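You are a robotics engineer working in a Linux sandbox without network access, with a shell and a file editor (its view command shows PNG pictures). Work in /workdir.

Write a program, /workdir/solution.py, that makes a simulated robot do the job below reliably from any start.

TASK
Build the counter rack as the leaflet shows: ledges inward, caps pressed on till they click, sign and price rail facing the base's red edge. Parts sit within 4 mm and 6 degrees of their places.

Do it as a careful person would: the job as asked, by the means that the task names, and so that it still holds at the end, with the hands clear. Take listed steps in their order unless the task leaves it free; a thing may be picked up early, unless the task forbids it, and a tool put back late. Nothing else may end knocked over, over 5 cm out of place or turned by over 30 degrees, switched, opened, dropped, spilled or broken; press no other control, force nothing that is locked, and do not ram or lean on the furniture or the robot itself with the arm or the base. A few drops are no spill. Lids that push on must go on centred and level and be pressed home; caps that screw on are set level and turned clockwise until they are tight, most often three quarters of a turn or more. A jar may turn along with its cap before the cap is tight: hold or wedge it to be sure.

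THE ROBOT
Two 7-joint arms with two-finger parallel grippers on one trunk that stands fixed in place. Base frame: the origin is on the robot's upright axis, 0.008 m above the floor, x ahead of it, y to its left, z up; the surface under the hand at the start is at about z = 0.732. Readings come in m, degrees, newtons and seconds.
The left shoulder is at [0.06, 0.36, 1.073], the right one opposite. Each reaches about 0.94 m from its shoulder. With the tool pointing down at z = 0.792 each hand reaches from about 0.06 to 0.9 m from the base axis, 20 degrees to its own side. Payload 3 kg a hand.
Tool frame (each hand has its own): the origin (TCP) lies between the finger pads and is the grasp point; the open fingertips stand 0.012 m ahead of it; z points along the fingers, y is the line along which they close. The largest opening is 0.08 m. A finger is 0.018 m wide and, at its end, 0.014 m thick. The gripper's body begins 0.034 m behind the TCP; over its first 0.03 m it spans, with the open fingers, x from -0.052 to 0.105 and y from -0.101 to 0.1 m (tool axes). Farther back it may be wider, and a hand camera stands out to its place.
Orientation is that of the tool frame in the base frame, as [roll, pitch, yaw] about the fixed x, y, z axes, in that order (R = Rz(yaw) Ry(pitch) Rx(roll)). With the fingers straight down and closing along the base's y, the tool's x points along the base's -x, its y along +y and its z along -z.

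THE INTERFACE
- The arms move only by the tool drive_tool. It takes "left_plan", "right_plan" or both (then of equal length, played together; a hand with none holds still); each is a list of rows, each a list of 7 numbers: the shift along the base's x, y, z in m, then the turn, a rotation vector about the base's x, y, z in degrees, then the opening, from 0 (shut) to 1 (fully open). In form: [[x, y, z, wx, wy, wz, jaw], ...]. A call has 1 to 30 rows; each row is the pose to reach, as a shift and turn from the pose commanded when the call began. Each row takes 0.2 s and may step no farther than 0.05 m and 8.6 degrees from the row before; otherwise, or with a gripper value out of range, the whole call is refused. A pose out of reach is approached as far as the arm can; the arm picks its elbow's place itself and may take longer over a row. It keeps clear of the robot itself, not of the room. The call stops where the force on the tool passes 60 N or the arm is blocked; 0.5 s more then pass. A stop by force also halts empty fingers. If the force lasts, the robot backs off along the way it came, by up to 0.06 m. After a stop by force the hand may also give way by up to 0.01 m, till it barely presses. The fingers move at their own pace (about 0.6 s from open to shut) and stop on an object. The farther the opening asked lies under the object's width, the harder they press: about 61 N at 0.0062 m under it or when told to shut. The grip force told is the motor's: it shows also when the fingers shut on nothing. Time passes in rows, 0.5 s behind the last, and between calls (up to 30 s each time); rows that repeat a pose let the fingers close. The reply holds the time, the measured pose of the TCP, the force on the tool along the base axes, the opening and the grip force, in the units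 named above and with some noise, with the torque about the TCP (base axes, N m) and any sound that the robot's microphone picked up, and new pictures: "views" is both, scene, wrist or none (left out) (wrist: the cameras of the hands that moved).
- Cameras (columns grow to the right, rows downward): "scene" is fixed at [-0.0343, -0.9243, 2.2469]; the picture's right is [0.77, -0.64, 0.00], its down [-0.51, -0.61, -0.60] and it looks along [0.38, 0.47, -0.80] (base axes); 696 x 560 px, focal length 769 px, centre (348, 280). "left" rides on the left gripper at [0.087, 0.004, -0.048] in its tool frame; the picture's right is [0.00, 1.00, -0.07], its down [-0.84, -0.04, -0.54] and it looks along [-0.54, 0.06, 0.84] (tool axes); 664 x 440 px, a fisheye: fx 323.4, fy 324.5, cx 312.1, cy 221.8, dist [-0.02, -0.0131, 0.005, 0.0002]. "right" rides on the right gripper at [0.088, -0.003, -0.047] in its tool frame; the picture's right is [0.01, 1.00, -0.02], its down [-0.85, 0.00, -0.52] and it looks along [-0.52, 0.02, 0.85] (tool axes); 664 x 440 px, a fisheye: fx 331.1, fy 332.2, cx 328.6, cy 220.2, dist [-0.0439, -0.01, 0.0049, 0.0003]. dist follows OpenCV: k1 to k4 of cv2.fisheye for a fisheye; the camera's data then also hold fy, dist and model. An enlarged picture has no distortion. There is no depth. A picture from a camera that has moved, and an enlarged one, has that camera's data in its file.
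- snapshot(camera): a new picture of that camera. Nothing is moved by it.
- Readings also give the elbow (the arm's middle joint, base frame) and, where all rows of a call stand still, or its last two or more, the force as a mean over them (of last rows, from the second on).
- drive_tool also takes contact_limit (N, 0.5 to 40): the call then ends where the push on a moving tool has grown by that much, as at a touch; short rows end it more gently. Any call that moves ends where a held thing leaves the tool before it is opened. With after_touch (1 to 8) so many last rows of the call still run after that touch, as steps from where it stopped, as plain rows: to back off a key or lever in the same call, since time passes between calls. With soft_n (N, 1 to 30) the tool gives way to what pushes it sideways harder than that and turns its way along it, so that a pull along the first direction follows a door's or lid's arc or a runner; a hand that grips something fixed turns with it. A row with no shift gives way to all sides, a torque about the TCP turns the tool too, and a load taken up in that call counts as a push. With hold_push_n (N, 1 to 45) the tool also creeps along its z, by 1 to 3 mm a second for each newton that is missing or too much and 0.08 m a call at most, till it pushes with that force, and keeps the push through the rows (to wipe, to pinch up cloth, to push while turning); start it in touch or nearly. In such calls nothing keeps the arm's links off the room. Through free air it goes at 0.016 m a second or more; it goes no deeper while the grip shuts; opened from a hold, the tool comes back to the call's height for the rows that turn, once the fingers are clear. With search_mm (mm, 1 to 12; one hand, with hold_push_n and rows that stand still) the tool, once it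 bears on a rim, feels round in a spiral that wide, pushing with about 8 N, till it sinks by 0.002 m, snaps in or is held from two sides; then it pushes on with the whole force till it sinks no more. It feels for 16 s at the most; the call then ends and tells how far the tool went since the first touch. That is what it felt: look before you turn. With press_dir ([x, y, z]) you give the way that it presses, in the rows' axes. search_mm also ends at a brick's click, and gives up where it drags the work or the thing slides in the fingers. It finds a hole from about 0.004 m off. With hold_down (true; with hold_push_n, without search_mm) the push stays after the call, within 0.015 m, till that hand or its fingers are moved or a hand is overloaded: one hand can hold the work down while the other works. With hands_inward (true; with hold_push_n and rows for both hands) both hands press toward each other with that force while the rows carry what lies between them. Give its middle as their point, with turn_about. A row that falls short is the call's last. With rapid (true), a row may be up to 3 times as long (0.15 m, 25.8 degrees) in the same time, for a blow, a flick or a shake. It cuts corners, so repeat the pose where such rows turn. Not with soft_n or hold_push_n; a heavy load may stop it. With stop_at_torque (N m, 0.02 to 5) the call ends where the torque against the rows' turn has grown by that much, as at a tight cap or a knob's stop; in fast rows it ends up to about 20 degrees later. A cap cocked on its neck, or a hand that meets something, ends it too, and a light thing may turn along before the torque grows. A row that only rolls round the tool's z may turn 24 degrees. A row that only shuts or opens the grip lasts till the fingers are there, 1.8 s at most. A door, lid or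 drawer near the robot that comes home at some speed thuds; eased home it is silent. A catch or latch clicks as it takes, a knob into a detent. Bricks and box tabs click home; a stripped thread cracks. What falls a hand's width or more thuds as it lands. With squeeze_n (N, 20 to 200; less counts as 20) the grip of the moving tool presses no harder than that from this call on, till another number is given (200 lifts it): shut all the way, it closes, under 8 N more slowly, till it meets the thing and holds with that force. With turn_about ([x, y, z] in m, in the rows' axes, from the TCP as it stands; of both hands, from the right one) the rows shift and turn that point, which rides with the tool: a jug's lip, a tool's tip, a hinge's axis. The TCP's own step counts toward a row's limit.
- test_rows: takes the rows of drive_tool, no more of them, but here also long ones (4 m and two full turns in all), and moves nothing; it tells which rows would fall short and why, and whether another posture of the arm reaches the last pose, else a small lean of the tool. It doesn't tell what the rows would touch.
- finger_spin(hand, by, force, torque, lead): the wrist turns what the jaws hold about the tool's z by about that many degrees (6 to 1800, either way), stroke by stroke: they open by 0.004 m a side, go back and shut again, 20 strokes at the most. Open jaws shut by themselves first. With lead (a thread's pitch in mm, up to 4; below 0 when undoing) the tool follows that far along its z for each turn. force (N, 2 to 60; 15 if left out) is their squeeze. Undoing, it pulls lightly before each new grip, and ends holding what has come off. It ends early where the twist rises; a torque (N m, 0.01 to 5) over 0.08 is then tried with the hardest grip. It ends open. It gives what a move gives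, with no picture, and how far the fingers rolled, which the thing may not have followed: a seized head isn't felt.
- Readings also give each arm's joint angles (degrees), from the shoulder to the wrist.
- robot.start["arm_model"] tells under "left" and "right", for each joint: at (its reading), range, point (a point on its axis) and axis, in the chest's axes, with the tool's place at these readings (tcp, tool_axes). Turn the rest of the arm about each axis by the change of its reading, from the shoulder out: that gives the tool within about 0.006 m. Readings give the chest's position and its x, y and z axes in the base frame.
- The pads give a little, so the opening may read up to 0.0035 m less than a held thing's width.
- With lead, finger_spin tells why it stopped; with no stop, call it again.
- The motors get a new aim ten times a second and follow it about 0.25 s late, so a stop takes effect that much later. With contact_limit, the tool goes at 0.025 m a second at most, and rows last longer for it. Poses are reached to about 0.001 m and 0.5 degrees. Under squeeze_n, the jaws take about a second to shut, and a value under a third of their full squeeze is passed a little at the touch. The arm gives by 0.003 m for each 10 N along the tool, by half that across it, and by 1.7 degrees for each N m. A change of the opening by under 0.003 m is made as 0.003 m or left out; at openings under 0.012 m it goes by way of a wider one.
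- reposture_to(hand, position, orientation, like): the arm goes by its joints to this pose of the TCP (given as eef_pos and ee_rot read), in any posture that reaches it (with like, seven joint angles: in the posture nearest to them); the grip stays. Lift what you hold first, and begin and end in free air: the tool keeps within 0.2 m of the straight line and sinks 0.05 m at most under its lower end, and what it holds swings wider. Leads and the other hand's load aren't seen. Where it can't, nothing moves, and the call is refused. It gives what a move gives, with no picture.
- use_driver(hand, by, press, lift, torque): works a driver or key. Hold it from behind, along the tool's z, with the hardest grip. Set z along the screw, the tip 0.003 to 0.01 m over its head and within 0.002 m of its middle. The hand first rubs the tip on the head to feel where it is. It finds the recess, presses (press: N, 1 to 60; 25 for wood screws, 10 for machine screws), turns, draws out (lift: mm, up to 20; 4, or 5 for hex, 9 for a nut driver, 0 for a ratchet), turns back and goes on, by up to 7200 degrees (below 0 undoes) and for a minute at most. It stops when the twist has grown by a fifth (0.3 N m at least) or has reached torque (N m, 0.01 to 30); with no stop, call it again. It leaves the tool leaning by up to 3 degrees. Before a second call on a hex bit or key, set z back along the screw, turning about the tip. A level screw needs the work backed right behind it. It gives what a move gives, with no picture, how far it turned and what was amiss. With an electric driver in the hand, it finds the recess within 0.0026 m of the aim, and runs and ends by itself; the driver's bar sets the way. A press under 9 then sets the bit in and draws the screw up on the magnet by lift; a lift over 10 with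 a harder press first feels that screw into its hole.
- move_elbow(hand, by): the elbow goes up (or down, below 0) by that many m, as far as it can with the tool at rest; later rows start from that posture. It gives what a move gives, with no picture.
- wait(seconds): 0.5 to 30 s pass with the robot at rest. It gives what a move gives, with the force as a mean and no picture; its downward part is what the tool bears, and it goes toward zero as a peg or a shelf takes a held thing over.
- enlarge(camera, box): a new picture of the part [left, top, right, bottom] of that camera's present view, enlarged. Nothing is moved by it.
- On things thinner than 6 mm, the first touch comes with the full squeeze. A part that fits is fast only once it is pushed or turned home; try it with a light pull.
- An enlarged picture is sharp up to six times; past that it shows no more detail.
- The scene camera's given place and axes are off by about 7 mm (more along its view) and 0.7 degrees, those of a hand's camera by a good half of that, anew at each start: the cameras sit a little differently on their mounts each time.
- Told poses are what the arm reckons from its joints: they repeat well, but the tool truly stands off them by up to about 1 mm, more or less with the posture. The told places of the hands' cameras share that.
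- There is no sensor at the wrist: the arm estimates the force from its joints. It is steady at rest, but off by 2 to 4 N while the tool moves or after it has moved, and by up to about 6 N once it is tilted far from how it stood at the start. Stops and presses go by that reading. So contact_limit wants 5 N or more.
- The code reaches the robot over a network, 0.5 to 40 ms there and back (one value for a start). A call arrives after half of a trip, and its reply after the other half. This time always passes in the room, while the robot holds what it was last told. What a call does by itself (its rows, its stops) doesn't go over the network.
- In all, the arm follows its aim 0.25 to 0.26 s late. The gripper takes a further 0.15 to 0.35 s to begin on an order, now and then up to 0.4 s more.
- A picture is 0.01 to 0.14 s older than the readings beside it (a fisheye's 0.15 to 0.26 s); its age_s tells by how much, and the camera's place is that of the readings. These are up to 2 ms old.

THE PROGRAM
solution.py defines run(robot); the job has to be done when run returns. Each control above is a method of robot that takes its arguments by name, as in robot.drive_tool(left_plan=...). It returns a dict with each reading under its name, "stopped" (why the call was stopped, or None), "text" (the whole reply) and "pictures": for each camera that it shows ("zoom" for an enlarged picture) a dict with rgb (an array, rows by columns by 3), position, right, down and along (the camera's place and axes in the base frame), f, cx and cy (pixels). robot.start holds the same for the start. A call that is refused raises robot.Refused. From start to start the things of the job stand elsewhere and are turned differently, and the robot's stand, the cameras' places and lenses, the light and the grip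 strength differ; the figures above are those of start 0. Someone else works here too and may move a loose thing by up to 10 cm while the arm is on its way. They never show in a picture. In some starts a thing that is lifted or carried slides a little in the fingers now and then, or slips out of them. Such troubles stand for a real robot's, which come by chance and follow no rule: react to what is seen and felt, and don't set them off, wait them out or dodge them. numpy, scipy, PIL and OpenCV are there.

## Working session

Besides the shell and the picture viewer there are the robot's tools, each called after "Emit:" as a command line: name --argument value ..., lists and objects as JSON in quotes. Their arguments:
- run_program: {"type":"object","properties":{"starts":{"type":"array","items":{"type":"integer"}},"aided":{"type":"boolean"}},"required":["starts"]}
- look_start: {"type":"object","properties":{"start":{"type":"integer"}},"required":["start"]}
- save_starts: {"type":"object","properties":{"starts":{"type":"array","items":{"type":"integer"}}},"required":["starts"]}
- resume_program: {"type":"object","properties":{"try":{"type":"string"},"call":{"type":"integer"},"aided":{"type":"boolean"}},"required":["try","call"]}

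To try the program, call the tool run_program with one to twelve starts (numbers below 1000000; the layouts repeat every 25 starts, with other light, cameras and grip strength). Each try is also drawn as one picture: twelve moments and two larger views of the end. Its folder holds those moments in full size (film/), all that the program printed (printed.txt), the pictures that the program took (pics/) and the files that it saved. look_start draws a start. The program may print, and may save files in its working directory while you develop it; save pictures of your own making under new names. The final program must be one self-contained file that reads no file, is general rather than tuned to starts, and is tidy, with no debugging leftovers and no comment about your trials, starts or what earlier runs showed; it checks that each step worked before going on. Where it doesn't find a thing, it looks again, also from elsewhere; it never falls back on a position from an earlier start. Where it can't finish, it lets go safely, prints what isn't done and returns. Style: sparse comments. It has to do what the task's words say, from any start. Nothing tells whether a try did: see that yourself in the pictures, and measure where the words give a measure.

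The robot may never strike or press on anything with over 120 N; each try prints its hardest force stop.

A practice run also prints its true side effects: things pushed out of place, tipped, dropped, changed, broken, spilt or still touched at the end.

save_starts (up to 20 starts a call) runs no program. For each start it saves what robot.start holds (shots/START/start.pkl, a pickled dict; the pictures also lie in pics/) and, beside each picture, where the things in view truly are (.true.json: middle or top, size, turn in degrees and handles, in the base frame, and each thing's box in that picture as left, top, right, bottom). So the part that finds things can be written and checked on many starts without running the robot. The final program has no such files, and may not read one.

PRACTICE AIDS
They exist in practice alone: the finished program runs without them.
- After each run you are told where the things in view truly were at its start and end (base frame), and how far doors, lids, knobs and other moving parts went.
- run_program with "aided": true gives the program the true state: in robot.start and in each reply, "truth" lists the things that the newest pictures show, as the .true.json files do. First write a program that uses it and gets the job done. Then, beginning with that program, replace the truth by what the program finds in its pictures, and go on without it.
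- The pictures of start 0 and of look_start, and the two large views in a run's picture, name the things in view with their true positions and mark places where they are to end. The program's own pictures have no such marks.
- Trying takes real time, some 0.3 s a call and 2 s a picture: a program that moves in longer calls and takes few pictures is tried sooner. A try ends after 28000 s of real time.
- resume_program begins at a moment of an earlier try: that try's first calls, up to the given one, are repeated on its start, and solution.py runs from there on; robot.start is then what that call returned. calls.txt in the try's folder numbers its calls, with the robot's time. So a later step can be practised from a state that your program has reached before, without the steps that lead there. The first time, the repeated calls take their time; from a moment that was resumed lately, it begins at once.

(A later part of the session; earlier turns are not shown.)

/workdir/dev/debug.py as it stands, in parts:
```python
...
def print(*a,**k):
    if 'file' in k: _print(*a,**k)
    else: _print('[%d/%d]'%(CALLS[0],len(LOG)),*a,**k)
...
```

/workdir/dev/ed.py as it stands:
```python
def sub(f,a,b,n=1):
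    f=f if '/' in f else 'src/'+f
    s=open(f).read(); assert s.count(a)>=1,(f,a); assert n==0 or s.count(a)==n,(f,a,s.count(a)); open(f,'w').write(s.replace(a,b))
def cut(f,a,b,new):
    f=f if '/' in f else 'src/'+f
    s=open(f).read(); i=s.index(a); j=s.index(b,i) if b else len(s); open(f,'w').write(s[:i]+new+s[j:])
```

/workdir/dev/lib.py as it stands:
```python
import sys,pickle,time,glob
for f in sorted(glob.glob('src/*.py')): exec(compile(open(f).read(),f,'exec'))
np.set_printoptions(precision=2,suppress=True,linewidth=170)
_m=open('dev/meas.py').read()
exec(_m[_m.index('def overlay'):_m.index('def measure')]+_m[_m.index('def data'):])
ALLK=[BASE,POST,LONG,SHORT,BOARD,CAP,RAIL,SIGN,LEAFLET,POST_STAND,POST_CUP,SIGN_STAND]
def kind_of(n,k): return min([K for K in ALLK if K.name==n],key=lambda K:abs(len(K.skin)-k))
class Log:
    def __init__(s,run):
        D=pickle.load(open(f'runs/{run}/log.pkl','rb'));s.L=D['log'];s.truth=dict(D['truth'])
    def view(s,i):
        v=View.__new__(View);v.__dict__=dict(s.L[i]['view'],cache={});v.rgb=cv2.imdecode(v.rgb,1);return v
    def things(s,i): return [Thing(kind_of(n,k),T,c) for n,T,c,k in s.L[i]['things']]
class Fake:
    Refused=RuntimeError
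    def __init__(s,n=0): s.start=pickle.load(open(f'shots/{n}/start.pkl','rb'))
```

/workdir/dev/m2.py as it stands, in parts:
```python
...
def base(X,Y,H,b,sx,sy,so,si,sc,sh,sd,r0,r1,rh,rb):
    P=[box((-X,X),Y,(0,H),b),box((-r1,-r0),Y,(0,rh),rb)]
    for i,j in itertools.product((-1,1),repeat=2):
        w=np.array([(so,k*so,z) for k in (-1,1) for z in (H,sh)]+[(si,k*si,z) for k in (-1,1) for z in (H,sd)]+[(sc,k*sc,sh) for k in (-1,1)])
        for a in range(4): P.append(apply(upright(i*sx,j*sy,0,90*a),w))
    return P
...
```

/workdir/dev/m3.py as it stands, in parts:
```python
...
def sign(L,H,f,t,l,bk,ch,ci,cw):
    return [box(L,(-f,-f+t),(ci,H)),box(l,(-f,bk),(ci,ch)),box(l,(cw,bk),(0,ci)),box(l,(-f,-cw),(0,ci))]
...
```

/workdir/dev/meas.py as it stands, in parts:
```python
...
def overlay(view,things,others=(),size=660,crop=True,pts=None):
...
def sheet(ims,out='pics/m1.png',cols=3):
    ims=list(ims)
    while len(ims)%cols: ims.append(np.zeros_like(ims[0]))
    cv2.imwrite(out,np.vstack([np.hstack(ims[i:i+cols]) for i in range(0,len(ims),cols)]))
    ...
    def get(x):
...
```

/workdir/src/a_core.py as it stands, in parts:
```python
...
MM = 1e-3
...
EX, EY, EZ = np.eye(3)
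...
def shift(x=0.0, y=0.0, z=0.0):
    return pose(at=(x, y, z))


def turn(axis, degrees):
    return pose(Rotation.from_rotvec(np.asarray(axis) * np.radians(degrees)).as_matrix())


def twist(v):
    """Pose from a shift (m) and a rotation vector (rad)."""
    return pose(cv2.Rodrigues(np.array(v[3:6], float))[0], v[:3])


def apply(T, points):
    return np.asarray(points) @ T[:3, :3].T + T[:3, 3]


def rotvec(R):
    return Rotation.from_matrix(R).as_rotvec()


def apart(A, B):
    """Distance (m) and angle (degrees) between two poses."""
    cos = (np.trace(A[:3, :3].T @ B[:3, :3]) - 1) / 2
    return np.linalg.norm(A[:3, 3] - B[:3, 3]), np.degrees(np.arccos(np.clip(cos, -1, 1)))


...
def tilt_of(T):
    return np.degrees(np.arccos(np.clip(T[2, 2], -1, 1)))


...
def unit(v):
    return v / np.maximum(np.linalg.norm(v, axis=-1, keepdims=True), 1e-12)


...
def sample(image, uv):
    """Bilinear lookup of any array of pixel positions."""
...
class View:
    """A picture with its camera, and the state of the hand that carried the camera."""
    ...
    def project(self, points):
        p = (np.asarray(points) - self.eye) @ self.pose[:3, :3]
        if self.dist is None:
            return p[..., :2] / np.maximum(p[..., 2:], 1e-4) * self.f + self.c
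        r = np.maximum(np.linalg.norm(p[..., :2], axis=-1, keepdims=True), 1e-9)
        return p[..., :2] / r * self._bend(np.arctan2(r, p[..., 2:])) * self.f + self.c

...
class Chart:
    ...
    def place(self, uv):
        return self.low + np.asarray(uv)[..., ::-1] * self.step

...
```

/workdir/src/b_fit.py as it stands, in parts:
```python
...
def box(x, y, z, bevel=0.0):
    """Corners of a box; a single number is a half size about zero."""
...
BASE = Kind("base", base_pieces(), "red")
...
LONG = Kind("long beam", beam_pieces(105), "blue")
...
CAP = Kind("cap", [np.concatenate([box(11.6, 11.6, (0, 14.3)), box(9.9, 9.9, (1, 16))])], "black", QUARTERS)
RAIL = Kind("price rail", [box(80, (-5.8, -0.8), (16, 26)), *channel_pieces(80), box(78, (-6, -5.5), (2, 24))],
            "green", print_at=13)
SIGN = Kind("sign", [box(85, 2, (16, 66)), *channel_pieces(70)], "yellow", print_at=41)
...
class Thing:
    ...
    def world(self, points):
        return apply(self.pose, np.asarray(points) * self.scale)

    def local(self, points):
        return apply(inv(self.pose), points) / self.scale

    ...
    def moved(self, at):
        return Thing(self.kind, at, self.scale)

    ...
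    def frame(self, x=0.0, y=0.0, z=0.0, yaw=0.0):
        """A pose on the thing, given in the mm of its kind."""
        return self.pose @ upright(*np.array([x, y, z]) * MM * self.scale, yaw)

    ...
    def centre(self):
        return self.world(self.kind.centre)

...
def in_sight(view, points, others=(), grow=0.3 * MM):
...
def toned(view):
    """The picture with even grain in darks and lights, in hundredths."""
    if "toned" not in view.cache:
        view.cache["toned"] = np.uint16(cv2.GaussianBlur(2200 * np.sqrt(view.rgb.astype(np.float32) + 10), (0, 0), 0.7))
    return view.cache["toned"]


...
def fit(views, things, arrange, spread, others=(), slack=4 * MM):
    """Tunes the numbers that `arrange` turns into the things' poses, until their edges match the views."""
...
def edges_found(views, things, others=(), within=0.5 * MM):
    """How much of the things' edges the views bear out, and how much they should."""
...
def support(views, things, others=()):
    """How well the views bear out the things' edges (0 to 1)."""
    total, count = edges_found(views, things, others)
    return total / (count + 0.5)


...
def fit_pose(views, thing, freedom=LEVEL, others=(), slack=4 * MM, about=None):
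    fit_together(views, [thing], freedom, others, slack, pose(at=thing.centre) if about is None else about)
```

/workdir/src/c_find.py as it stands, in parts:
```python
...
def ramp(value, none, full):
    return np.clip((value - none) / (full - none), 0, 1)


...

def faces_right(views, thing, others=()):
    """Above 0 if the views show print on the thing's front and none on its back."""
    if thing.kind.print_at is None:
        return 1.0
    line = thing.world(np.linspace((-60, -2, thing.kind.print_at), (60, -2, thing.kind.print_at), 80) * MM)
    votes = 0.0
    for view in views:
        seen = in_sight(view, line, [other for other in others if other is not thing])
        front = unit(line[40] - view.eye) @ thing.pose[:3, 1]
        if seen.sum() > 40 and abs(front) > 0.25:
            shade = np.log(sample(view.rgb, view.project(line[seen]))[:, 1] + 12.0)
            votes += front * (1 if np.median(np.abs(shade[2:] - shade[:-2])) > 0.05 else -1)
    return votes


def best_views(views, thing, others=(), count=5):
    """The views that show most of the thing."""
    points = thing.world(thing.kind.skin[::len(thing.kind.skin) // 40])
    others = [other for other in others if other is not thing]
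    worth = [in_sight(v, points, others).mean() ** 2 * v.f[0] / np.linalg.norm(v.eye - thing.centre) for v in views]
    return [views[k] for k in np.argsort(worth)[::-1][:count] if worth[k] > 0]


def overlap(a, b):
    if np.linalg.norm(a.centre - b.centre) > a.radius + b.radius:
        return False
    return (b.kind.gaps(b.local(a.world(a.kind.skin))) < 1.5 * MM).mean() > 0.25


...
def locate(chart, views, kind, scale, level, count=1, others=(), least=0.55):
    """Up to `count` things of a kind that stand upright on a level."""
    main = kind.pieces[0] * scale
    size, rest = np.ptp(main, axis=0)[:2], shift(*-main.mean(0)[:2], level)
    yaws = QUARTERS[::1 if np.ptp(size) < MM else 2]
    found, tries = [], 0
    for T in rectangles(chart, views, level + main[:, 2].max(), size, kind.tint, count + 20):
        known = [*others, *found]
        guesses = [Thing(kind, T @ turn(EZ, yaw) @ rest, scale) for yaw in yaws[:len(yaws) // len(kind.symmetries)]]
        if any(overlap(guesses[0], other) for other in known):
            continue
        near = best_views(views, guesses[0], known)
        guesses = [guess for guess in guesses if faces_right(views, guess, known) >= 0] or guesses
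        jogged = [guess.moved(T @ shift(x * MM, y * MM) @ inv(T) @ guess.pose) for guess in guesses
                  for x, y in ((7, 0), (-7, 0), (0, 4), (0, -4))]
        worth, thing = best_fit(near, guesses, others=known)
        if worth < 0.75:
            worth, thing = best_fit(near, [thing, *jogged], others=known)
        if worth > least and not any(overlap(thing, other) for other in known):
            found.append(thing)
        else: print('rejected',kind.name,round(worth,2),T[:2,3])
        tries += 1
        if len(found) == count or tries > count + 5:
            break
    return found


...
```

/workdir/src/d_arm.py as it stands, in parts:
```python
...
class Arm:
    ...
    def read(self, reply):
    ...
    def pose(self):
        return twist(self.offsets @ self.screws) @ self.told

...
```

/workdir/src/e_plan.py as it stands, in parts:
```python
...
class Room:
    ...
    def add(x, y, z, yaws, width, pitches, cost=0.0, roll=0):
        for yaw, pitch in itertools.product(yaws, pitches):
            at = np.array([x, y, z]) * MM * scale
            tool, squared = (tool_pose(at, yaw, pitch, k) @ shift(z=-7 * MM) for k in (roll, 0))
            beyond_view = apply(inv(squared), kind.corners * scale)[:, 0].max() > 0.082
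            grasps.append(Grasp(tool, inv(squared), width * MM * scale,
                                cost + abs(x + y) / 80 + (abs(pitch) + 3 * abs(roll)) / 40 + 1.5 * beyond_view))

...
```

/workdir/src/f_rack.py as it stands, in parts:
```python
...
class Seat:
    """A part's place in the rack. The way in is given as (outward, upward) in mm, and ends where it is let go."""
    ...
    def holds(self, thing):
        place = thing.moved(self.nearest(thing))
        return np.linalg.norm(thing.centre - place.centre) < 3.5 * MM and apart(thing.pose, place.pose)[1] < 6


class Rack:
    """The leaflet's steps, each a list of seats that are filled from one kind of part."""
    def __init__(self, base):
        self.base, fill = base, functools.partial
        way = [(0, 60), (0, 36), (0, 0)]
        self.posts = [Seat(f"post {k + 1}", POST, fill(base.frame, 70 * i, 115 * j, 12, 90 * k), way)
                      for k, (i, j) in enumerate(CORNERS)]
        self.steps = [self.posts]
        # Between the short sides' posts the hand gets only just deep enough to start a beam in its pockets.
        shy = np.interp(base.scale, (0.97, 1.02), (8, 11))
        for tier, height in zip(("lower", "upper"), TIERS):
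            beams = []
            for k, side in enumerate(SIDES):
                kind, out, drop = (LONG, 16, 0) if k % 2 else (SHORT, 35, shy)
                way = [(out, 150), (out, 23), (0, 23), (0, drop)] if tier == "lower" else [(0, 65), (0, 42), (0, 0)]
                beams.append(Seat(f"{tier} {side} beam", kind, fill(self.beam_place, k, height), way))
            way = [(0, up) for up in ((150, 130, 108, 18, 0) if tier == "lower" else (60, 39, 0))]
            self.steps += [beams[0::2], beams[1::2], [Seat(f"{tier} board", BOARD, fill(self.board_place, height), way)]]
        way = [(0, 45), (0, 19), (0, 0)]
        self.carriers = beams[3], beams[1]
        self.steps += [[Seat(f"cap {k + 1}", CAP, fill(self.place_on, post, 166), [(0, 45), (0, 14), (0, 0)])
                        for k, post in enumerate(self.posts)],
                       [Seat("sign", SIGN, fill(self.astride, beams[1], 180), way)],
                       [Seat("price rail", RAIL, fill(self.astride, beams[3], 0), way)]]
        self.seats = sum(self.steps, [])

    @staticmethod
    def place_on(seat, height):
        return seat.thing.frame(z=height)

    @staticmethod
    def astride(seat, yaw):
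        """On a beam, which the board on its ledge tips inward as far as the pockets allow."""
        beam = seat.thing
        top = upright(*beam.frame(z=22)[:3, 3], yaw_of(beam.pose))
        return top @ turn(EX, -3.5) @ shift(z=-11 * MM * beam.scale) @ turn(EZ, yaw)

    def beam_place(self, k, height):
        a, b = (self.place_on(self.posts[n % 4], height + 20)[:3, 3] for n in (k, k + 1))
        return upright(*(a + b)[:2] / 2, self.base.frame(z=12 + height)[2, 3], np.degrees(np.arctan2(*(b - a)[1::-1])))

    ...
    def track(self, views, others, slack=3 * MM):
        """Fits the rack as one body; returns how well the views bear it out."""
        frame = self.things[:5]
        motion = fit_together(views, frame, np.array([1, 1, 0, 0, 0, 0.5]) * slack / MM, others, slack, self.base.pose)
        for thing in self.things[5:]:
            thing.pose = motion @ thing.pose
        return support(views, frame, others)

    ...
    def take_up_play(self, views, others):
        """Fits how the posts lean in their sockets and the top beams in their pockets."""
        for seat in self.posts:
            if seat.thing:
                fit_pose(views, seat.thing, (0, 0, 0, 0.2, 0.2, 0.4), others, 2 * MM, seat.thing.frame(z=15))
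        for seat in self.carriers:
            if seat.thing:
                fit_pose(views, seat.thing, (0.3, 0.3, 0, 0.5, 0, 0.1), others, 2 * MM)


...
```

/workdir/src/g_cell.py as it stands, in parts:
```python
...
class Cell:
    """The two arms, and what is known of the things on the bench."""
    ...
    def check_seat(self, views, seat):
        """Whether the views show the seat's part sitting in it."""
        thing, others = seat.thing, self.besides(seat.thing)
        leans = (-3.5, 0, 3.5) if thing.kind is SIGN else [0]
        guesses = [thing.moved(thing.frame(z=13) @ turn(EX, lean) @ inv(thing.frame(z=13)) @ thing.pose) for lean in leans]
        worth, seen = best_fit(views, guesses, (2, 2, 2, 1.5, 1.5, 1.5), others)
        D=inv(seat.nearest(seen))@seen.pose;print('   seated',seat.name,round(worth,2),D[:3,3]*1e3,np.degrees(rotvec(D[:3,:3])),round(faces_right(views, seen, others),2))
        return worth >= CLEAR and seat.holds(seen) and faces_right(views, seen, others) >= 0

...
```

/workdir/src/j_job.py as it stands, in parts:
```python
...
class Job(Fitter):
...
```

View /workdir/pics/m1.png

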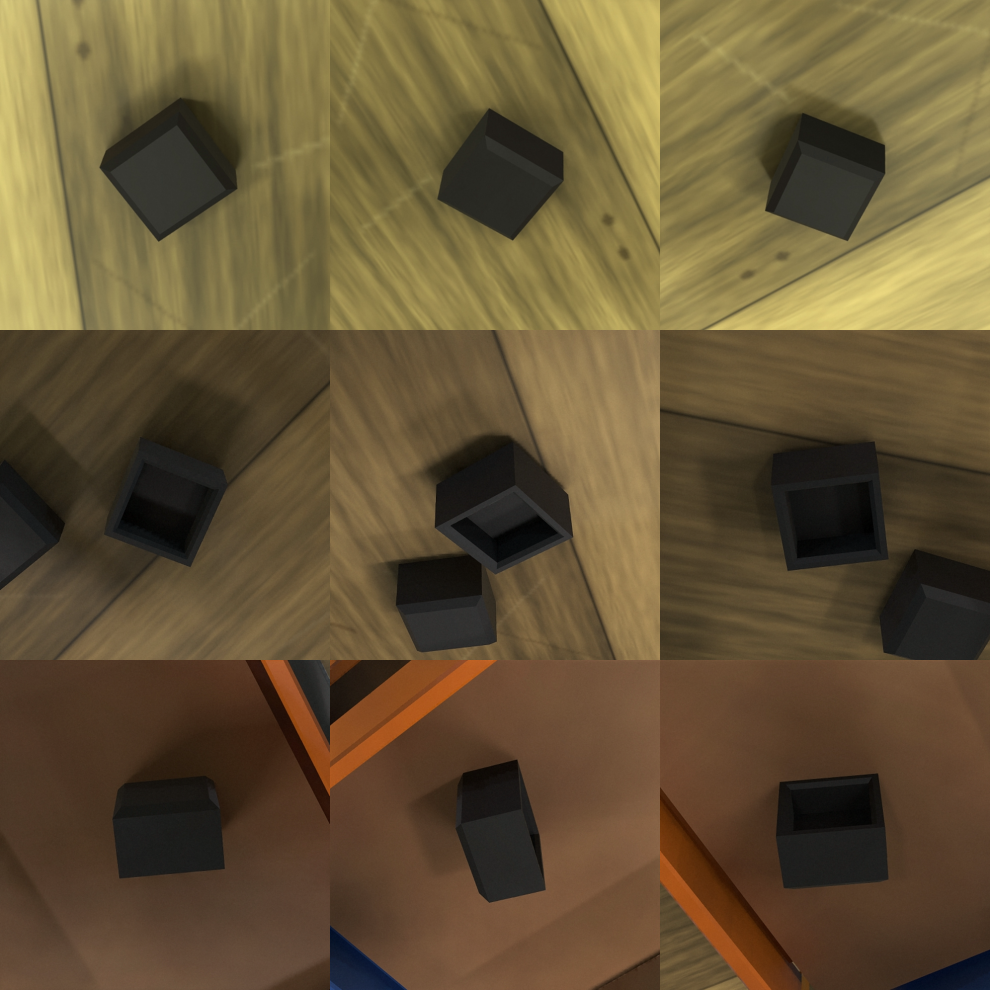

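```bash
cd /workdir && export OMP_NUM_THREADS=1 && cat > /tmp/c1.py <<'EOF'
exec(open('dev/lib.py').read())
def feat(v,t,T):
    e=t.local(v.eye)/MM
    top=e[2]>8
    g=np.linspace(-8,8,17)
    P=t.world(np.array([(x,y,16*top) for x in g for y in g])*MM)
    seen=in_sight(v,P,[o for o in T if o is not t]).mean()
    cos=unit(v.eye-t.centre)@t.pose[:3,2]
    im=cv2.GaussianBlur(v.rgb.astype(np.float32),(0,0),0.5*MM*v.f[0]/np.linalg.norm(v.eye-t.centre))
    s=np.log(sample(im,v.project(P)).mean(1)+12)
    return '%.1f/%.2f/%.2f'%(seen,cos,np.ptp(np.percentile(s,[5,95])))
for r,ix,j in (('017_start10',(240,241,242),243),('017_start5',(157,158,159),160),('017_start5',(190,191,192),193)):
    L=Log(r);T=L.things(j)
    v=L.view(ix[0]);t=min([t for t in T if t.kind is CAP],key=lambda t:np.linalg.norm(v.project(t.centre)-332))
    print(r,round(tilt_of(t.pose)),[feat(L.view(i),t,T) for i in range(ix[0]-4,ix[-1]+1)])
for s in (0,2,3,5,6,9,10):
    L=Log(f'017_start{s}');out=[]
    for i,e in enumerate(L.L):
        if 'seize' in e['by']:
            T=L.things(i);v=L.view(i)
            t=min([t for t in T if t.kind.tint],key=lambda t:np.linalg.norm(t.centre-v.tool[:3,3]))
            if t.kind is CAP: out.append('%d:%d:'%(i,tilt_of(t.pose))+feat(v,t,T))
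    print(s,' '.join(out))
EOF
python3 /tmp/c1.py
```

```text
017_start10 178 ['1.0/-0.96/0.04', '1.0/-0.75/0.08', '1.0/-0.88/0.05', '1.0/-0.89/0.06', '1.0/-0.94/0.05', '1.0/-0.85/0.05', '1.0/-0.85/0.05']
017_start5 2 ['1.0/0.98/0.44', '1.0/0.84/1.00', '1.0/0.89/1.25', '1.0/0.81/1.36', '1.0/0.94/0.78', '1.0/0.66/1.15', '1.0/0.85/0.87']
017_start5 90 ['1.0/0.21/0.18', '1.0/-0.68/0.56', '1.0/-0.20/1.16', '1.0/0.67/0.25', '1.0/0.32/0.15', '1.0/-0.12/0.59', '1.0/-0.54/0.68']
0 154:0:1.0/0.73/0.09 161:0:1.0/0.73/0.23 168:0:1.0/0.73/0.12 175:0:1.0/0.92/0.16
2 47:0:1.0/0.75/0.06 50:0:1.0/0.75/0.13 218:0:1.0/0.75/0.15 225:0:1.0/0.67/0.36 232:0:1.0/0.76/0.13 239:0:1.0/0.75/0.10
3 35:0:0.0/0.99/0.23 140:0:1.0/0.75/0.18 147:0:1.0/0.62/0.21 154:0:1.0/0.75/0.29 161:0:1.0/0.67/0.21
5 35:0:0.0/0.94/0.00 152:0:1.0/0.69/0.10 164:1:1.0/0.70/0.83 197:89:1.0/-0.71/0.54 205:0:1.0/0.49/0.43 212:0:1.0/0.69/0.14 219:0:1.0/0.42/0.53
6 38:0:0.0/0.95/0.17 155:0:1.0/0.72/0.05 162:0:1.0/0.72/0.28 169:0:1.0/0.57/0.10 176:0:1.0/0.46/0.10
9 38:0:0.0/1.00/0.34 165:0:1.0/0.74/0.18 172:0:1.0/0.54/0.25 179:0:1.0/0.65/0.20 186:0:1.0/0.74/0.11
10 31:0:1.0/0.73/0.11 35:0:0.0/0.95/0.00 214:1:1.0/0.74/0.13 221:1:1.0/0.73/0.23 228:0:1.0/0.73/0.07 235:0:1.0/0.58/0.47 247:178:1.0/-0.85/0.12
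```

```bash
cd /workdir && export OMP_NUM_THREADS=1 && cat > /tmp/f2.py <<'EOF'
exec(open('dev/ed.py').read())
cut('c_find.py','def faces_right','def best_views','''def print_vote(view, thing, others):
    line = thing.world(np.linspace((-60, -2, thing.kind.print_at), (60, -2, thing.kind.print_at), 80) * MM)
    front, seen = unit(line[40] - view.eye) @ thing.pose[:3, 1], in_sight(view, line, others)
    if seen.sum() <= 40 or abs(front) < 0.25:
        return 0.0
    shade = np.log(sample(view.rgb, view.project(line[seen]))[:, 1] + 12.0)
    return front if np.median(np.abs(shade[2:] - shade[:-2])) > 0.05 else -front


def hollow_vote(view, cap, others):
    inward = unit(cap.centre - view.eye) @ cap.pose[:3, 2]
    end = cap.world([np.array([x, y, 16 * (inward < 0)]) * MM for x, y in itertools.product(range(-7, 8), repeat=2)])
    if abs(inward) < 0.3 or not in_sight(view, end, others).all():
        return 0.0
    dark, light = np.percentile(sample(toned(view), view.project(end)).mean(1), (5, 95))
    return inward * (2 * ramp(light / dark, 1.08, 1.26) - 1)


def faces_right(views, thing, others=()):
    """False if the views show the thing's print, or a cap's hollow, on the side that should be plain."""
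    vote = {CAP: hollow_vote, RAIL: print_vote, SIGN: print_vote}.get(thing.kind)
    return not vote or sum(vote(view, thing, [other for other in others if other is not thing]) for view in views) >= 0


''')
sub('c_find.py','faces_right(views, guess, known) >= 0','faces_right(views, guess, known)')
sub('c_hunt.py','faces_right(views, guess, known) >= 0','faces_right(views, guess, known)')
sub('g_cell.py','faces_right(views, seen, others) >= 0','faces_right(views, seen, others)')
sub('g_cell.py','round(faces_right(views, seen, others),2)','faces_right(views, seen, others),"tilt %.1f"%tilt_of(seen.pose)')
EOF
python3 /tmp/f2.py; cat > /tmp/c1.py <<'EOF'
exec(open('dev/lib.py').read())
def feat(v,t,T): return '%.2f'%hollow_vote(v,t,[o for o in T if o is not t])
for r,ix,j in (('017_start10',(240,241,242),243),('017_start5',(157,158,159),160),('017_start5',(190,191,192),193)):
    L=Log(r);T=L.things(j)
    v=L.view(ix[0]);t=min([t for t in T if t.kind is CAP],key=lambda t:np.linalg.norm(v.project(t.centre)-332))
    print(r,round(tilt_of(t.pose)),[feat(L.view(i),t,T) for i in range(ix[0]-4,ix[-1]+1)])
for s in (0,2,3,5,6,9,10):
    L=Log(f'017_start{s}');out=[]
    for i,e in enumerate(L.L):
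        if 'seize' in e['by']:
            T=L.things(i);v=L.view(i)
            t=min([t for t in T if t.kind.tint],key=lambda t:np.linalg.norm(t.centre-v.tool[:3,3]))
            if t.kind is CAP:
                fit_pose([v],t,(2,2,0,0,0,2),[o for o in T if o is not t],3*MM);out.append('%d:%d:'%(i,tilt_of(t.pose))+feat(v,t,T))
    T=L.things(23);print(s,' '.join(out),[round(sum(float(feat(L.view(i),t,T)) for i in range(20)),1) for t in T if t.kind is CAP])
EOF
python3 /tmp/c1.py
```

```text
017_start10 178 ['-0.96', '-0.75', '-0.88', '-0.89', '-0.94', '-0.85', '-0.85']
017_start5 2 ['-0.17', '-0.84', '-0.89', '-0.81', '-0.94', '-0.66', '-0.85']
017_start5 90 ['0.00', '0.58', '0.00', '0.42', '0.19', '0.00', '0.53']
0 154:0:0.73 161:0:0.48 168:0:0.73 175:0:0.72 [7.5, 9.0, 10.1, 7.4]
2 47:0:0.75 50:0:0.75 218:0:0.70 225:0:0.13 232:0:0.76 239:0:0.75 [8.3, 7.6, 9.9, 7.9]
3 35:0:0.00 140:0:0.71 147:0:0.34 154:0:0.52 161:0:0.35 [9.7, 10.0, 8.4, 7.6]
5 35:0:0.00 152:0:0.69 164:1:-0.70 197:89:0.33 205:0:-0.38 212:0:0.70 219:0:-0.43 [8.1, 9.7, 9.3, 8.8]
6 38:0:0.00 155:0:0.72 162:0:0.35 169:0:0.57 176:0:0.46 [10.4, 8.7, 10.6, 7.6]
9 38:0:0.00 165:0:0.58 172:0:0.11 179:0:0.35 186:0:0.74 [9.1, 10.5, 10.8, 8.0]
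10 31:0:0.73 35:0:0.00 214:1:0.73 221:1:0.42 228:0:0.73 235:0:-0.47 247:178:-0.85 [9.0, 7.4, 9.6, 10.1]
```

```bash
cd /workdir && export OMP_NUM_THREADS=1 && cat > /tmp/f3.py <<'EOF'
exec(open('dev/ed.py').read())
sub('g_cell.py','leans = (-3.5, 0, 3.5) if thing.kind is SIGN else [0]','leans = (-4, 0, 4) if thing.kind in (SIGN, RAIL) else [0]')
sub('f_rack.py','''        return np.linalg.norm(thing.centre - place.centre) < 3.5 * MM and apart(thing.pose, place.pose)[1] < 6
''','''        return (np.linalg.norm(thing.centre - place.centre) < 3.5 * MM and apart(thing.pose, place.pose)[1] < 6
                and tilt_of(thing.pose) < (5.3 if self.kind is SIGN else 6))
''')
sub('c_find.py','if worth > least and not any(overlap(thing, other) for other in known):','if worth > least and faces_right(views, thing, known) and not any(overlap(thing, other) for other in known):')
EOF
python3 /tmp/f3.py; cat dev/dry.py | head -30; cat > /tmp/c2.py <<'EOF'
exec(open('dev/lib.py').read())
for s in (0,2,3,5,6,9):
    L=Log(f'017_start{s}');n=len(L.L);T=L.things(n-1);V=[L.view(i) for i in range(n-4,n)]
    top=sorted([t for t in T if t.kind is LONG],key=lambda t:-t.centre[2])[:2]
    for K,yaw in ((SIGN,180),(RAIL,0)):
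        t=next(t for t in T if t.kind is K);b=min(top,key=lambda b:np.linalg.norm(b.centre-t.centre))
        seat=Seat(K.name,K,functools.partial(Rack.astride,type('S',(),dict(thing=b)),yaw),[]);seat.thing=t;t.pose=seat.place()
        c=Cell.__new__(Cell);c.stock=T
        print(s,end='');c.check_seat(V,seat) or print('  NO')
    T=L.things(23);V=[L.view(i) for i in range(20)]
    print('  votes',[round(sum(print_vote(v,t,[o for o in T if o is not t]) for v in V),1) for t in T if t.kind in (SIGN,RAIL)])
EOF
python3 /tmp/c2.py
```

```text
# kinematic dry run of the planner: python3 dev/dry.py 0 26 2 ...
exec(open('dev/lib.py').read())
import builtins,os
QUIET=('   width','   leg','   pressed')+(() if os.environ.get('V') else ('   costs',))
OUT=[]
def print(*a):
    if not str(a[0]).startswith(QUIET): OUT.append(' '.join(map(str,a)))
def drive_arms(robot,plans,**o):
    for a,p in plans.items():
        if len(p):
            q=[a.aim,*p];assert max(apart(A,B)[0] for A,B in zip(q,q[1:]))<.05 and max(apart(A,B)[1] for A,B in zip(q,q[1:]))<8.6
            a.aim=a.told=p[-1];ROWS[0]+=len(p)*.2+.5
        a.width=a.jaw or WIDTH[0]
    return None
ROWS=[0];WIDTH=[0]
Arm.rest_for=lambda s,*a:None
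Arm.look=lambda s,*a:type('V',(),{})()
Arm.heard_click=True
Arm.swing=Arm.go
Cell.look_together=lambda s,a,p:[0,0]
Cell.confirm=lambda *a:True
Cell.shows=Cell.check_seat=lambda *a:True
Rack.track=lambda *a:1
Rack.register=Rack.take_up_play=Fitter.check_grip=lambda *a,**k:None
Fitter.line_up=lambda s,a:s.watch(a,None)
_seize=Fitter.seize
def seize(s,a,t,g): WIDTH[0]=g.width;_seize(s,a,t,g)
Fitter.seize=seize
_pp=Fitter.plan_passing
def pp(*a):
0   seated sign 0.9 [ 0.73 -1.07  0.94] [ 0.26 -0.01 -0.02] True tilt 3.8
0   seated price rail 0.81 [0.87 3.36 0.88] [ 3.69  0.07 -0.01] True tilt 0.2
  votes [0.0, np.float64(4.2)]
2   seated sign 0.93 [0.01 0.94 0.66] [ 4.8  -0.02 -0.17] True tilt 8.3
  NO
2   seated price rail 0.89 [0.05 1.65 0.88] [ 0.04 -0.01  0.19] True tilt 3.5
  votes [0.0, np.float64(3.6)]
3   seated sign 0.92 [0.89 0.43 0.7 ] [ 0.06 -0.05 -0.23] True tilt 3.6
3   seated price rail 0.84 [0.29 1.81 0.83] [ 0.45 -0.03  0.05] True tilt 3.0
  votes [0.0, np.float64(2.8)]
5   seated sign 0.93 [0.89 0.92 0.67] [ 2.31 -0.01 -0.21] True tilt 5.8
  NO
5   seated price rail 0.85 [0.52 1.06 0.66] [-0.08 -0.01 -0.08] True tilt 3.6
  votes [0.0, np.float64(2.9)]
6   seated sign 0.8 [-0.08  1.29  0.58] [ 0.23 -0.01 -0.3 ] True tilt 3.7
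6   seated price rail 0.73 [0.17 2.85 0.89] [ 2.6  -0.04 -0.06] True tilt 0.9
  votes [0.0, np.float64(4.1)]
9   seated sign 0.84 [ 1.09 -0.07  0.94] [0.35 0.04 0.42] True tilt 3.8
9   seated price rail 0.75 [0.26 2.91 1.3 ] [ 3.71  0.02 -0.01] True tilt 0.2
  votes [0.0, np.float64(3.8)]
```

```bash
cd /workdir && export OMP_NUM_THREADS=1 && cat > /tmp/f3.py <<'EOF'
exec(open('dev/ed.py').read())
cut('f_rack.py','    @staticmethod\n    def place_on','    def beam_place','''    @staticmethod
    def place_on(seat, height, yaw=0):
        return seat.thing.frame(z=height, yaw=yaw)

''')
sub('f_rack.py','fill(self.astride, beams[1], 180)','fill(self.place_on, beams[1], 11, 180)')
sub('f_rack.py','fill(self.astride, beams[3], 0)','fill(self.place_on, beams[3], 11)')
sub('f_rack.py','self.carriers = beams[3], beams[1]','self.carriers, (self.top_board,) = self.steps[-2:]')
sub('f_rack.py','''        for seat in self.carriers:
            if seat.thing:
                fit_pose(views, seat.thing, (0.3, 0.3, 0, 0.5, 0, 0.1), others, 2 * MM)
''','''        # The board on their ledges tips the beams inward as far as the pockets allow.
        for seat in self.carriers if self.top_board.thing else []:
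            seat.thing.pose = seat.place() @ shift(z=5 * MM) @ turn(EX, -3.5) @ shift(z=-5 * MM)
            fit_pose(views, seat.thing, (0.5, 0.5, 0, 0, 0, 0.1), others, 2 * MM)
''')
EOF
python3 /tmp/f3.py; cat > /tmp/c2.py <<'EOF'
exec(open('dev/lib.py').read())
ims=[]
for s in (0,9,5):
    L=Log(f'017_start{s}');n=len(L.L);T=L.things(n-1);V=[L.view(i) for i in range(n-4,n)]
    t=next(t for t in T if t.kind is RAIL);O=[o for o in T if o is not t]
    best=None
    for lean in (-7,-3.5,0):
      for y in (-1,0,1,2):
        g=t.moved(t.frame(y=y,z=13)@turn(EX,lean)@shift(z=-13*MM*t.scale));fit_pose(V,g,(2,2,2,1.5,1.5,1.5),O,2*MM)
        D=inv(t.pose)@g.pose;e=edges_found(V,[g],O)
        if y in (0,1): print(s,lean,y,D[:3,3]*1e3,np.degrees(rotvec(D[:3,:3])),np.round(e,1))
        if lean==-3.5 and y==1: best=g
    ims+=[overlay(v,[best],O+[best],330,pts=best.world(box((50,82),8,(0,26))*MM)) for v in V]
sheet(ims,cols=4)
EOF
python3 /tmp/c2.py
```

```text
0 -7 0 [ 0.71 -1.9   0.79] [-10.64   0.14  -0.1 ] [58.7 89.6]
0 -7 1 [0.88 2.66 0.77] [-0.1   0.1  -0.07] [75.9 93. ]
0 -3.5 0 [0.87 1.89 0.96] [-2.01  0.1  -0.05] [69.9 88.2]
0 -3.5 1 [0.87 2.75 0.69] [ 0.26  0.07 -0.01] [75.4 93. ]
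0 0 0 [ 0.66  0.74 -1.78] [ 5.56  0.13 -0.02] [51.5 93.9]
0 0 1 [0.87 2.76 0.68] [ 0.33  0.07 -0.01] [75.4 93. ]
9 -7 0 [ 0.12 -0.26  0.62] [-5.98  0.03  0.01] [64.1 90. ]
9 -7 1 [0.25 2.22 1.19] [-0.15  0.06 -0.03] [64.9 87.2]
9 -3.5 0 [ 0.13 -0.2   0.62] [-5.8   0.01  0.02] [63.7 88.7]
9 -3.5 1 [0.27 2.29 1.14] [ 0.21  0.02 -0.01] [64.7 87.2]
9 0 0 [0.03 1.84 1.05] [-0.95 -0.02  0.05] [62.3 87.5]
9 0 1 [0.28 2.33 1.13] [ 0.33  0.02 -0.  ] [65.2 87.2]
5 -7 0 [0.52 0.42 0.61] [-3.57 -0.01 -0.08] [75.1 87.8]
5 -7 1 [0.53 0.42 0.61] [-3.57 -0.01 -0.08] [75.  87.8]
5 -3.5 0 [0.52 0.43 0.61] [-3.52 -0.01 -0.08] [75.1 87.8]
5 -3.5 1 [0.52 0.43 0.61] [-3.52 -0.01 -0.08] [74.6 87.8]
5 0 0 [0.52 0.44 0.61] [-3.48 -0.01 -0.08] [75.1 87.8]
5 0 1 [0.52 0.44 0.61] [-3.47 -0.01 -0.08] [74.6 87.8]
```

View /workdir/pics/m1.png

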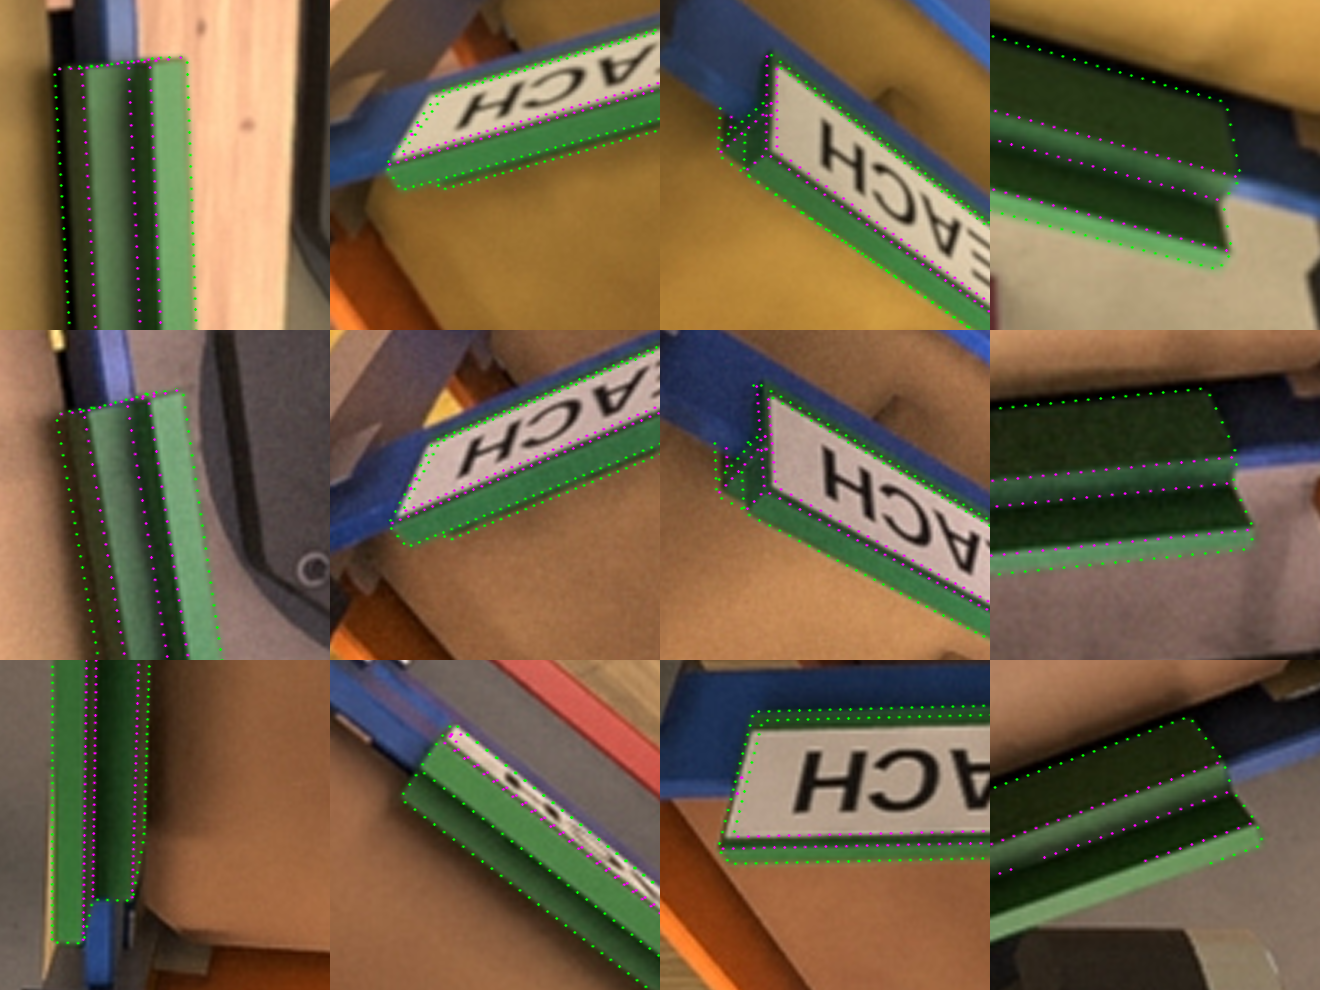

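```bash
cd /workdir && export OMP_NUM_THREADS=1 && sed -n '/^def measure/,/^def data/p' dev/meas.py; cat > /tmp/c3.py <<'EOF'
exec(open('dev/lib.py').read())
C=[]
for r in sorted(glob.glob('runs/01[67]_start*')):
    try: L=Log(r[5:])
    except Exception: continue
    for i in range(len(L.L)):
        T=L.things(max(i,23));t=next((t for t in T if t.kind is RAIL),None)
        if t is None: continue
        e=L.L[i]['view'];d=t.local(e['eye']);side=np.sign(d[0]);end=t.world(np.array([side*80,0,10])*MM)
        d=t.local(e['eye'])-t.local(end);w=abs(unit(d)[0])*e['f'][0]/np.linalg.norm(d)*(d[0]*side>0)
        v=View.__new__(View);v.__dict__=dict(e)
        if w>1500 and in_sight(v,end[None],[o for o in T if o is not t])[0]: C.append((w,r[5:],i,side))
C.sort(reverse=True);ims=[];used=set()
for w,r,i,side in C:
    if (r,i//4) in used or len(ims)==8: continue
    used.add((r,i//4));L=Log(r);T=L.things(max(i,23));t=next(t for t in T if t.kind is RAIL);print(round(w),r,i,L.L[i]['by'][-3:])
    ims.append(overlay(L.view(i),[],T,330,pts=t.world(box((side*72,side*82),10,(-3,28))*MM)))
sheet(ims,cols=4)
EOF
python3 /tmp/c3.py
```

```text
def measure(views,build,dims,poses,free,stages=(4,2,1,.6,.4,.4),dspread=2,fixed=(),tint=None):
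    names=[k for k in dims if k not in fixed]; nd=len(names); nf=len(free)
    x=np.zeros(nd+nf*len(poses)+3*len(views))
    spread=np.array([dspread*MM]*nd+[(.01 if k<3 else .1) for k in free]*len(poses)+[.3*MM]*3*len(views))
    base=[v.pose.copy() for v in views]
    def get(x):
        d=dict(dims)
        for k,v in zip(names,x): d[k]+=v/MM
        Ts=[]
        for i,T in enumerate(poses):
            v=np.zeros(6);v[list(free)]=x[nd+nf*i:nd+nf*(i+1)];Ts.append(T@twist(v))
        for i,v in enumerate(views):
            v.pose=shift(*x[nd+nf*len(poses)+3*i:][:3])@base[i]; v.eye=v.pose[:3,3]
        return d,Ts
    for st in stages:
        d,Ts=get(x); SHAPES['m']=Shape(build(**d),tint); th=[Thing('m',T) for T in Ts]
        pairs=[(i,Marks(v,t,th,5,4*(st<3))) for v in views for i,t in enumerate(th)]; pairs=[(i,m) for i,m in pairs if len(m.uv)]
        sizes=[np.maximum(st*MM*m.view.f[0]/m.depth,1.6) for _,m in pairs]
        marks=[m.search(int(np.median(s)+2)) for (_,m),s in zip(pairs,sizes)]
        E=SHAPES['m'].ends
        def shifts(x):
            d,Ts=get(x);C=np.concatenate(build(**d))*MM
            return np.concatenate([m.shifts(apply(Ts[i],C[E[m.edge,0]]*(1-m.part[:,None])+C[E[m.edge,1]]*m.part[:,None])) for i,m in pairs])
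        sp=spread.copy()
        if st>2: sp[:nd]*=.02
        x,cov=settle(marks,shifts,x,sp,[np.concatenate(sizes)*k for k in np.geomspace(.7,.25,8)])
    d,Ts=get(x); SHAPES['m']=Shape(build(**d),tint); th=[Thing('m',T) for T in Ts]
    print({k:'%.2f'%(d[k]/.979) for i,k in enumerate(names)})
    for t in th: print('  ',t.at*1e3,'yaw %.2f tilt %.2f'%(yaw_of(t.pose),tilt_of(t.pose)),'%.2f %d'%support(views,t,th))
    print('  view shifts',np.abs(x[nd+nf*len(poses):]).max()*1e3)
    return th
def data(s):
3434 017_start0 201 ['take', 'seize', 'glance']
2657 017_start0 204 ['line_up', 'watch', 'look_together']
1721 017_start9 213 ['_t', 'take', 'glance']
```

View /workdir/pics/m1.png

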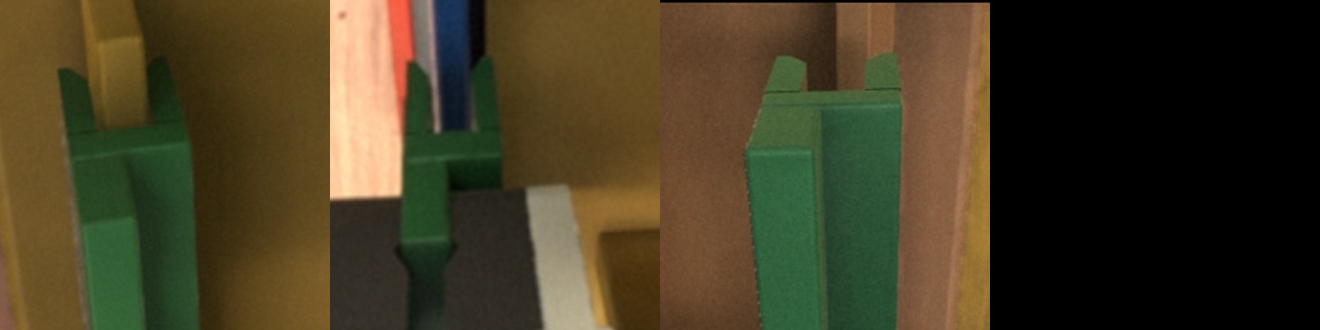

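```bash
cd /workdir && export OMP_NUM_THREADS=1 && cat > dev/warp.py <<'EOF'
exec(open('dev/lib.py').read())
class W(Thing):
    def world(s,P):
        P=np.array(P,float)
        for a,(k,d) in s.knots.items(): P[...,a]+=np.interp(P[...,a],np.array(k)*MM,d)
        return apply(s.pose,P*s.scale)
def measure(V,t,O,knots,fixed,slack=2*MM):
    w=W(t.kind,t.pose,t.scale);free=[(a,i) for a,k in knots.items() for i in range(len(k)) if (a,k[i]) not in fixed];base=[v.pose for v in V]
    def arrange(x):
        w.pose=t.pose@twist(x[:6]);w.knots={a:(k,np.zeros(len(k))) for a,k in knots.items()}
        for (a,i),d in zip(free,x[6:]): w.knots[a][1][i]=d
        for i,v in enumerate(V): v.pose=shift(*x[6+len(free)+3*i:][:3])@base[i];v.eye=v.pose[:3,3]
    fit(V,[w],arrange,[2*MM]*3+[.002,.01,.02]+[1*MM]*len(free)+[.3*MM]*3*len(V),O,slack)
    return w,{a:np.round(np.array(k)+d/MM,1).tolist() for a,(k,d) in w.knots.items()}
if __name__=='__main__':
  for s in (0,2,3,5,6,9):
    L=Log(f'017_start{s}');n=len(L.L)
    for name,T,V in (('survey',L.things(23),[L.view(i) for i in range(20)]),('end',L.things(n-1),[L.view(i) for i in range(n-6,n)])):
        t=next(t for t in T if t.kind is RAIL);O=[o for o in T if o is not t]
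        if name=='end': t=t.moved(t.frame(y=1.3,z=13.6)@turn(EX,-3.5)@shift(z=-13*MM*t.scale))
        else: V=best_views(V,t,O,8)
        w,d=measure(V,t,O,{1:[-6,-5.8,-5.5,-2.8,-.8,2.8,5.8],2:[0,2,13,16,24,26]},[(1,-5.8),(1,-5.5),(2,26)])
        print(s,name,d,round(support(V,[w],O),2))
EOF
python3 dev/warp.py
```

```text
0 survey {1: [-6.6, -5.8, -5.5, -3.6, -1.4, 2.8, 5.0], 2: [1.9, 3.1, 13.0, 15.8, 24.0, 26.0]} 0.87
0 end {1: [-6.2, -5.8, -5.5, -2.8, -1.1, 2.7, 6.5], 2: [3.0, 3.7, 13.3, 15.6, 24.3, 26.0]} 0.82
2 survey {1: [-6.0, -5.8, -5.5, -2.8, -0.9, 2.8, 5.4], 2: [0.1, 2.0, 13.0, 16.3, 24.0, 26.0]} 0.97
2 end {1: [-6.3, -5.8, -5.5, -2.8, -0.8, 2.8, 5.8], 2: [0.1, 4.2, 12.8, 16.0, 23.0, 26.0]} 0.94
3 survey {1: [-5.7, -5.8, -5.5, -2.7, 0.2, 2.8, 6.0], 2: [4.3, 4.2, 13.0, 16.2, 24.0, 26.0]} 0.92
3 end {1: [-6.1, -5.8, -5.5, -2.8, -0.9, 2.7, 5.9], 2: [0.1, 4.0, 13.0, 16.1, 23.5, 26.0]} 0.92
5 survey {1: [-6.0, -5.8, -5.5, -2.8, -0.8, 2.8, 5.8], 2: [0.0, 2.0, 13.0, 16.2, 24.0, 26.0]} 0.96
5 end {1: [-6.2, -5.8, -5.5, -2.8, -0.8, 3.6, 5.8], 2: [0.1, 4.2, 12.5, 16.1, 23.4, 26.0]} 0.92
6 survey {1: [-6.0, -5.8, -5.5, -3.8, -0.4, 2.8, 5.9], 2: [3.4, 3.8, 13.3, 16.1, 24.0, 26.0]} 0.86
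6 end {1: [-6.5, -5.8, -5.5, -2.8, -0.8, 3.1, 6.0], 2: [2.9, 4.5, 12.3, 16.0, 23.7, 26.0]} 0.86
9 survey {1: [-6.0, -5.8, -5.5, -2.8, -0.8, 2.8, 5.8], 2: [0.0, 2.0, 13.0, 15.9, 24.0, 26.0]} 0.93
9 end {1: [-6.8, -5.8, -5.5, -2.8, -1.0, 2.5, 5.7], 2: [0.4, 4.3, 12.5, 16.0, 22.6, 26.0]} 0.88
```

```bash
cd /workdir && export OMP_NUM_THREADS=1 && cat > /tmp/f3.py <<'EOF'
exec(open('dev/ed.py').read())
sub('b_fit.py','box(78, (-6, -5.5), (2, 24))','box(78.5, (-6.2, -5.5), (4.2, 23.4))')
sub('f_rack.py','beams[1], 11, 180','beams[1], 11.6, 180')
sub('f_rack.py','beams[3], 11)','beams[3], 11.6)')
EOF
python3 /tmp/f3.py; cat >> dev/lib.py <<'EOF'
def rack_from(T):
    R=Rack(next(t for t in T if t.kind is BASE))
    for seat in R.seats:
        try: P=seat.place()
        except AttributeError: break
        c=Thing(seat.kind,P,R.base.scale).centre
        seat.thing=next((t for t in T if t.kind is seat.kind and np.linalg.norm(t.centre-c)<.006),None)
    c=Job.__new__(Job);c.stock=T;c.rack=R;c.scale=R.base.scale
    return c
EOF
cat > /tmp/c2.py <<'EOF'
exec(open('dev/lib.py').read())
for s in (0,2,3,5,6,9):
    L=Log(f'017_start{s}');n=len(L.L);T=L.things(n-1);V=[L.view(i) for i in range(n-4,n)]
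    c=rack_from(T);c.rack.track(V,T,8*MM);c.rack.take_up_play(V,T)
    print([((inv(b.place())@b.thing.frame(z=5))[:2,3]*1e3) for b in c.rack.carriers])
    for seat in c.rack.seats[-2:]:
        seat.thing.pose=seat.place()
        print(s,end='');c.check_seat(V,seat) or print('  NO')
EOF
python3 /tmp/c2.py
```

```text
[array([-0.01, -0.27]), array([0.12, 0.  ])]
0   seated sign 0.9 [0.15 0.35 0.28] [ 0.25 -0.01 -0.06] True tilt 3.7
0   seated price rail 0.83 [-0.62  0.38  0.12] [0.53 0.1  0.  ] True tilt 3.0
[array([ 0.07, -0.11]), array([0.13, 0.24])]
2   seated sign 0.93 [-0.11  0.55  0.14] [ 4.8  -0.01  0.  ] True tilt 8.3
  NO
2   seated price rail 0.98 [0.05 0.34 0.25] [-0.04 -0.    0.  ] True tilt 3.5
[array([ 0.08, -0.12]), array([0.26, 0.14])]
3   seated sign 0.92 [-0.67 -0.04  0.17] [ 0.07 -0.04 -0.  ] True tilt 3.6
3   seated price rail 0.89 [-0.33  0.25  0.16] [ 0.44 -0.02  0.03] True tilt 3.1
[array([ 0.28, -0.17]), array([ 0.41, -0.1 ])]
5   seated sign 0.93 [1.42 0.49 0.12] [ 2.31  0.01 -0.01] True tilt 5.8
  NO
5   seated price rail 0.91 [ 0.29  0.29 -0.01] [-0.22 -0.01  0.1 ] True tilt 3.7
[array([-0.01, -0.27]), array([0.15, 0.17])]
6   seated sign 0.75 [-0.94 -0.39  0.12] [0.24 0.01 0.03] True tilt 3.7
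6   seated price rail 0.69 [ 0.69  0.68 -0.13] [ 1.31 -0.08  0.01] True tilt 2.2
[array([ 0.15, -0.25]), array([-0.06,  0.29])]
9   seated sign 0.85 [ 0.46 -0.13  0.36] [0.35 0.02 0.03] True tilt 3.8
9   seated price rail 0.81 [-0.86 -0.1   0.45] [-0.16  0.07 -0.03] True tilt 3.7
```

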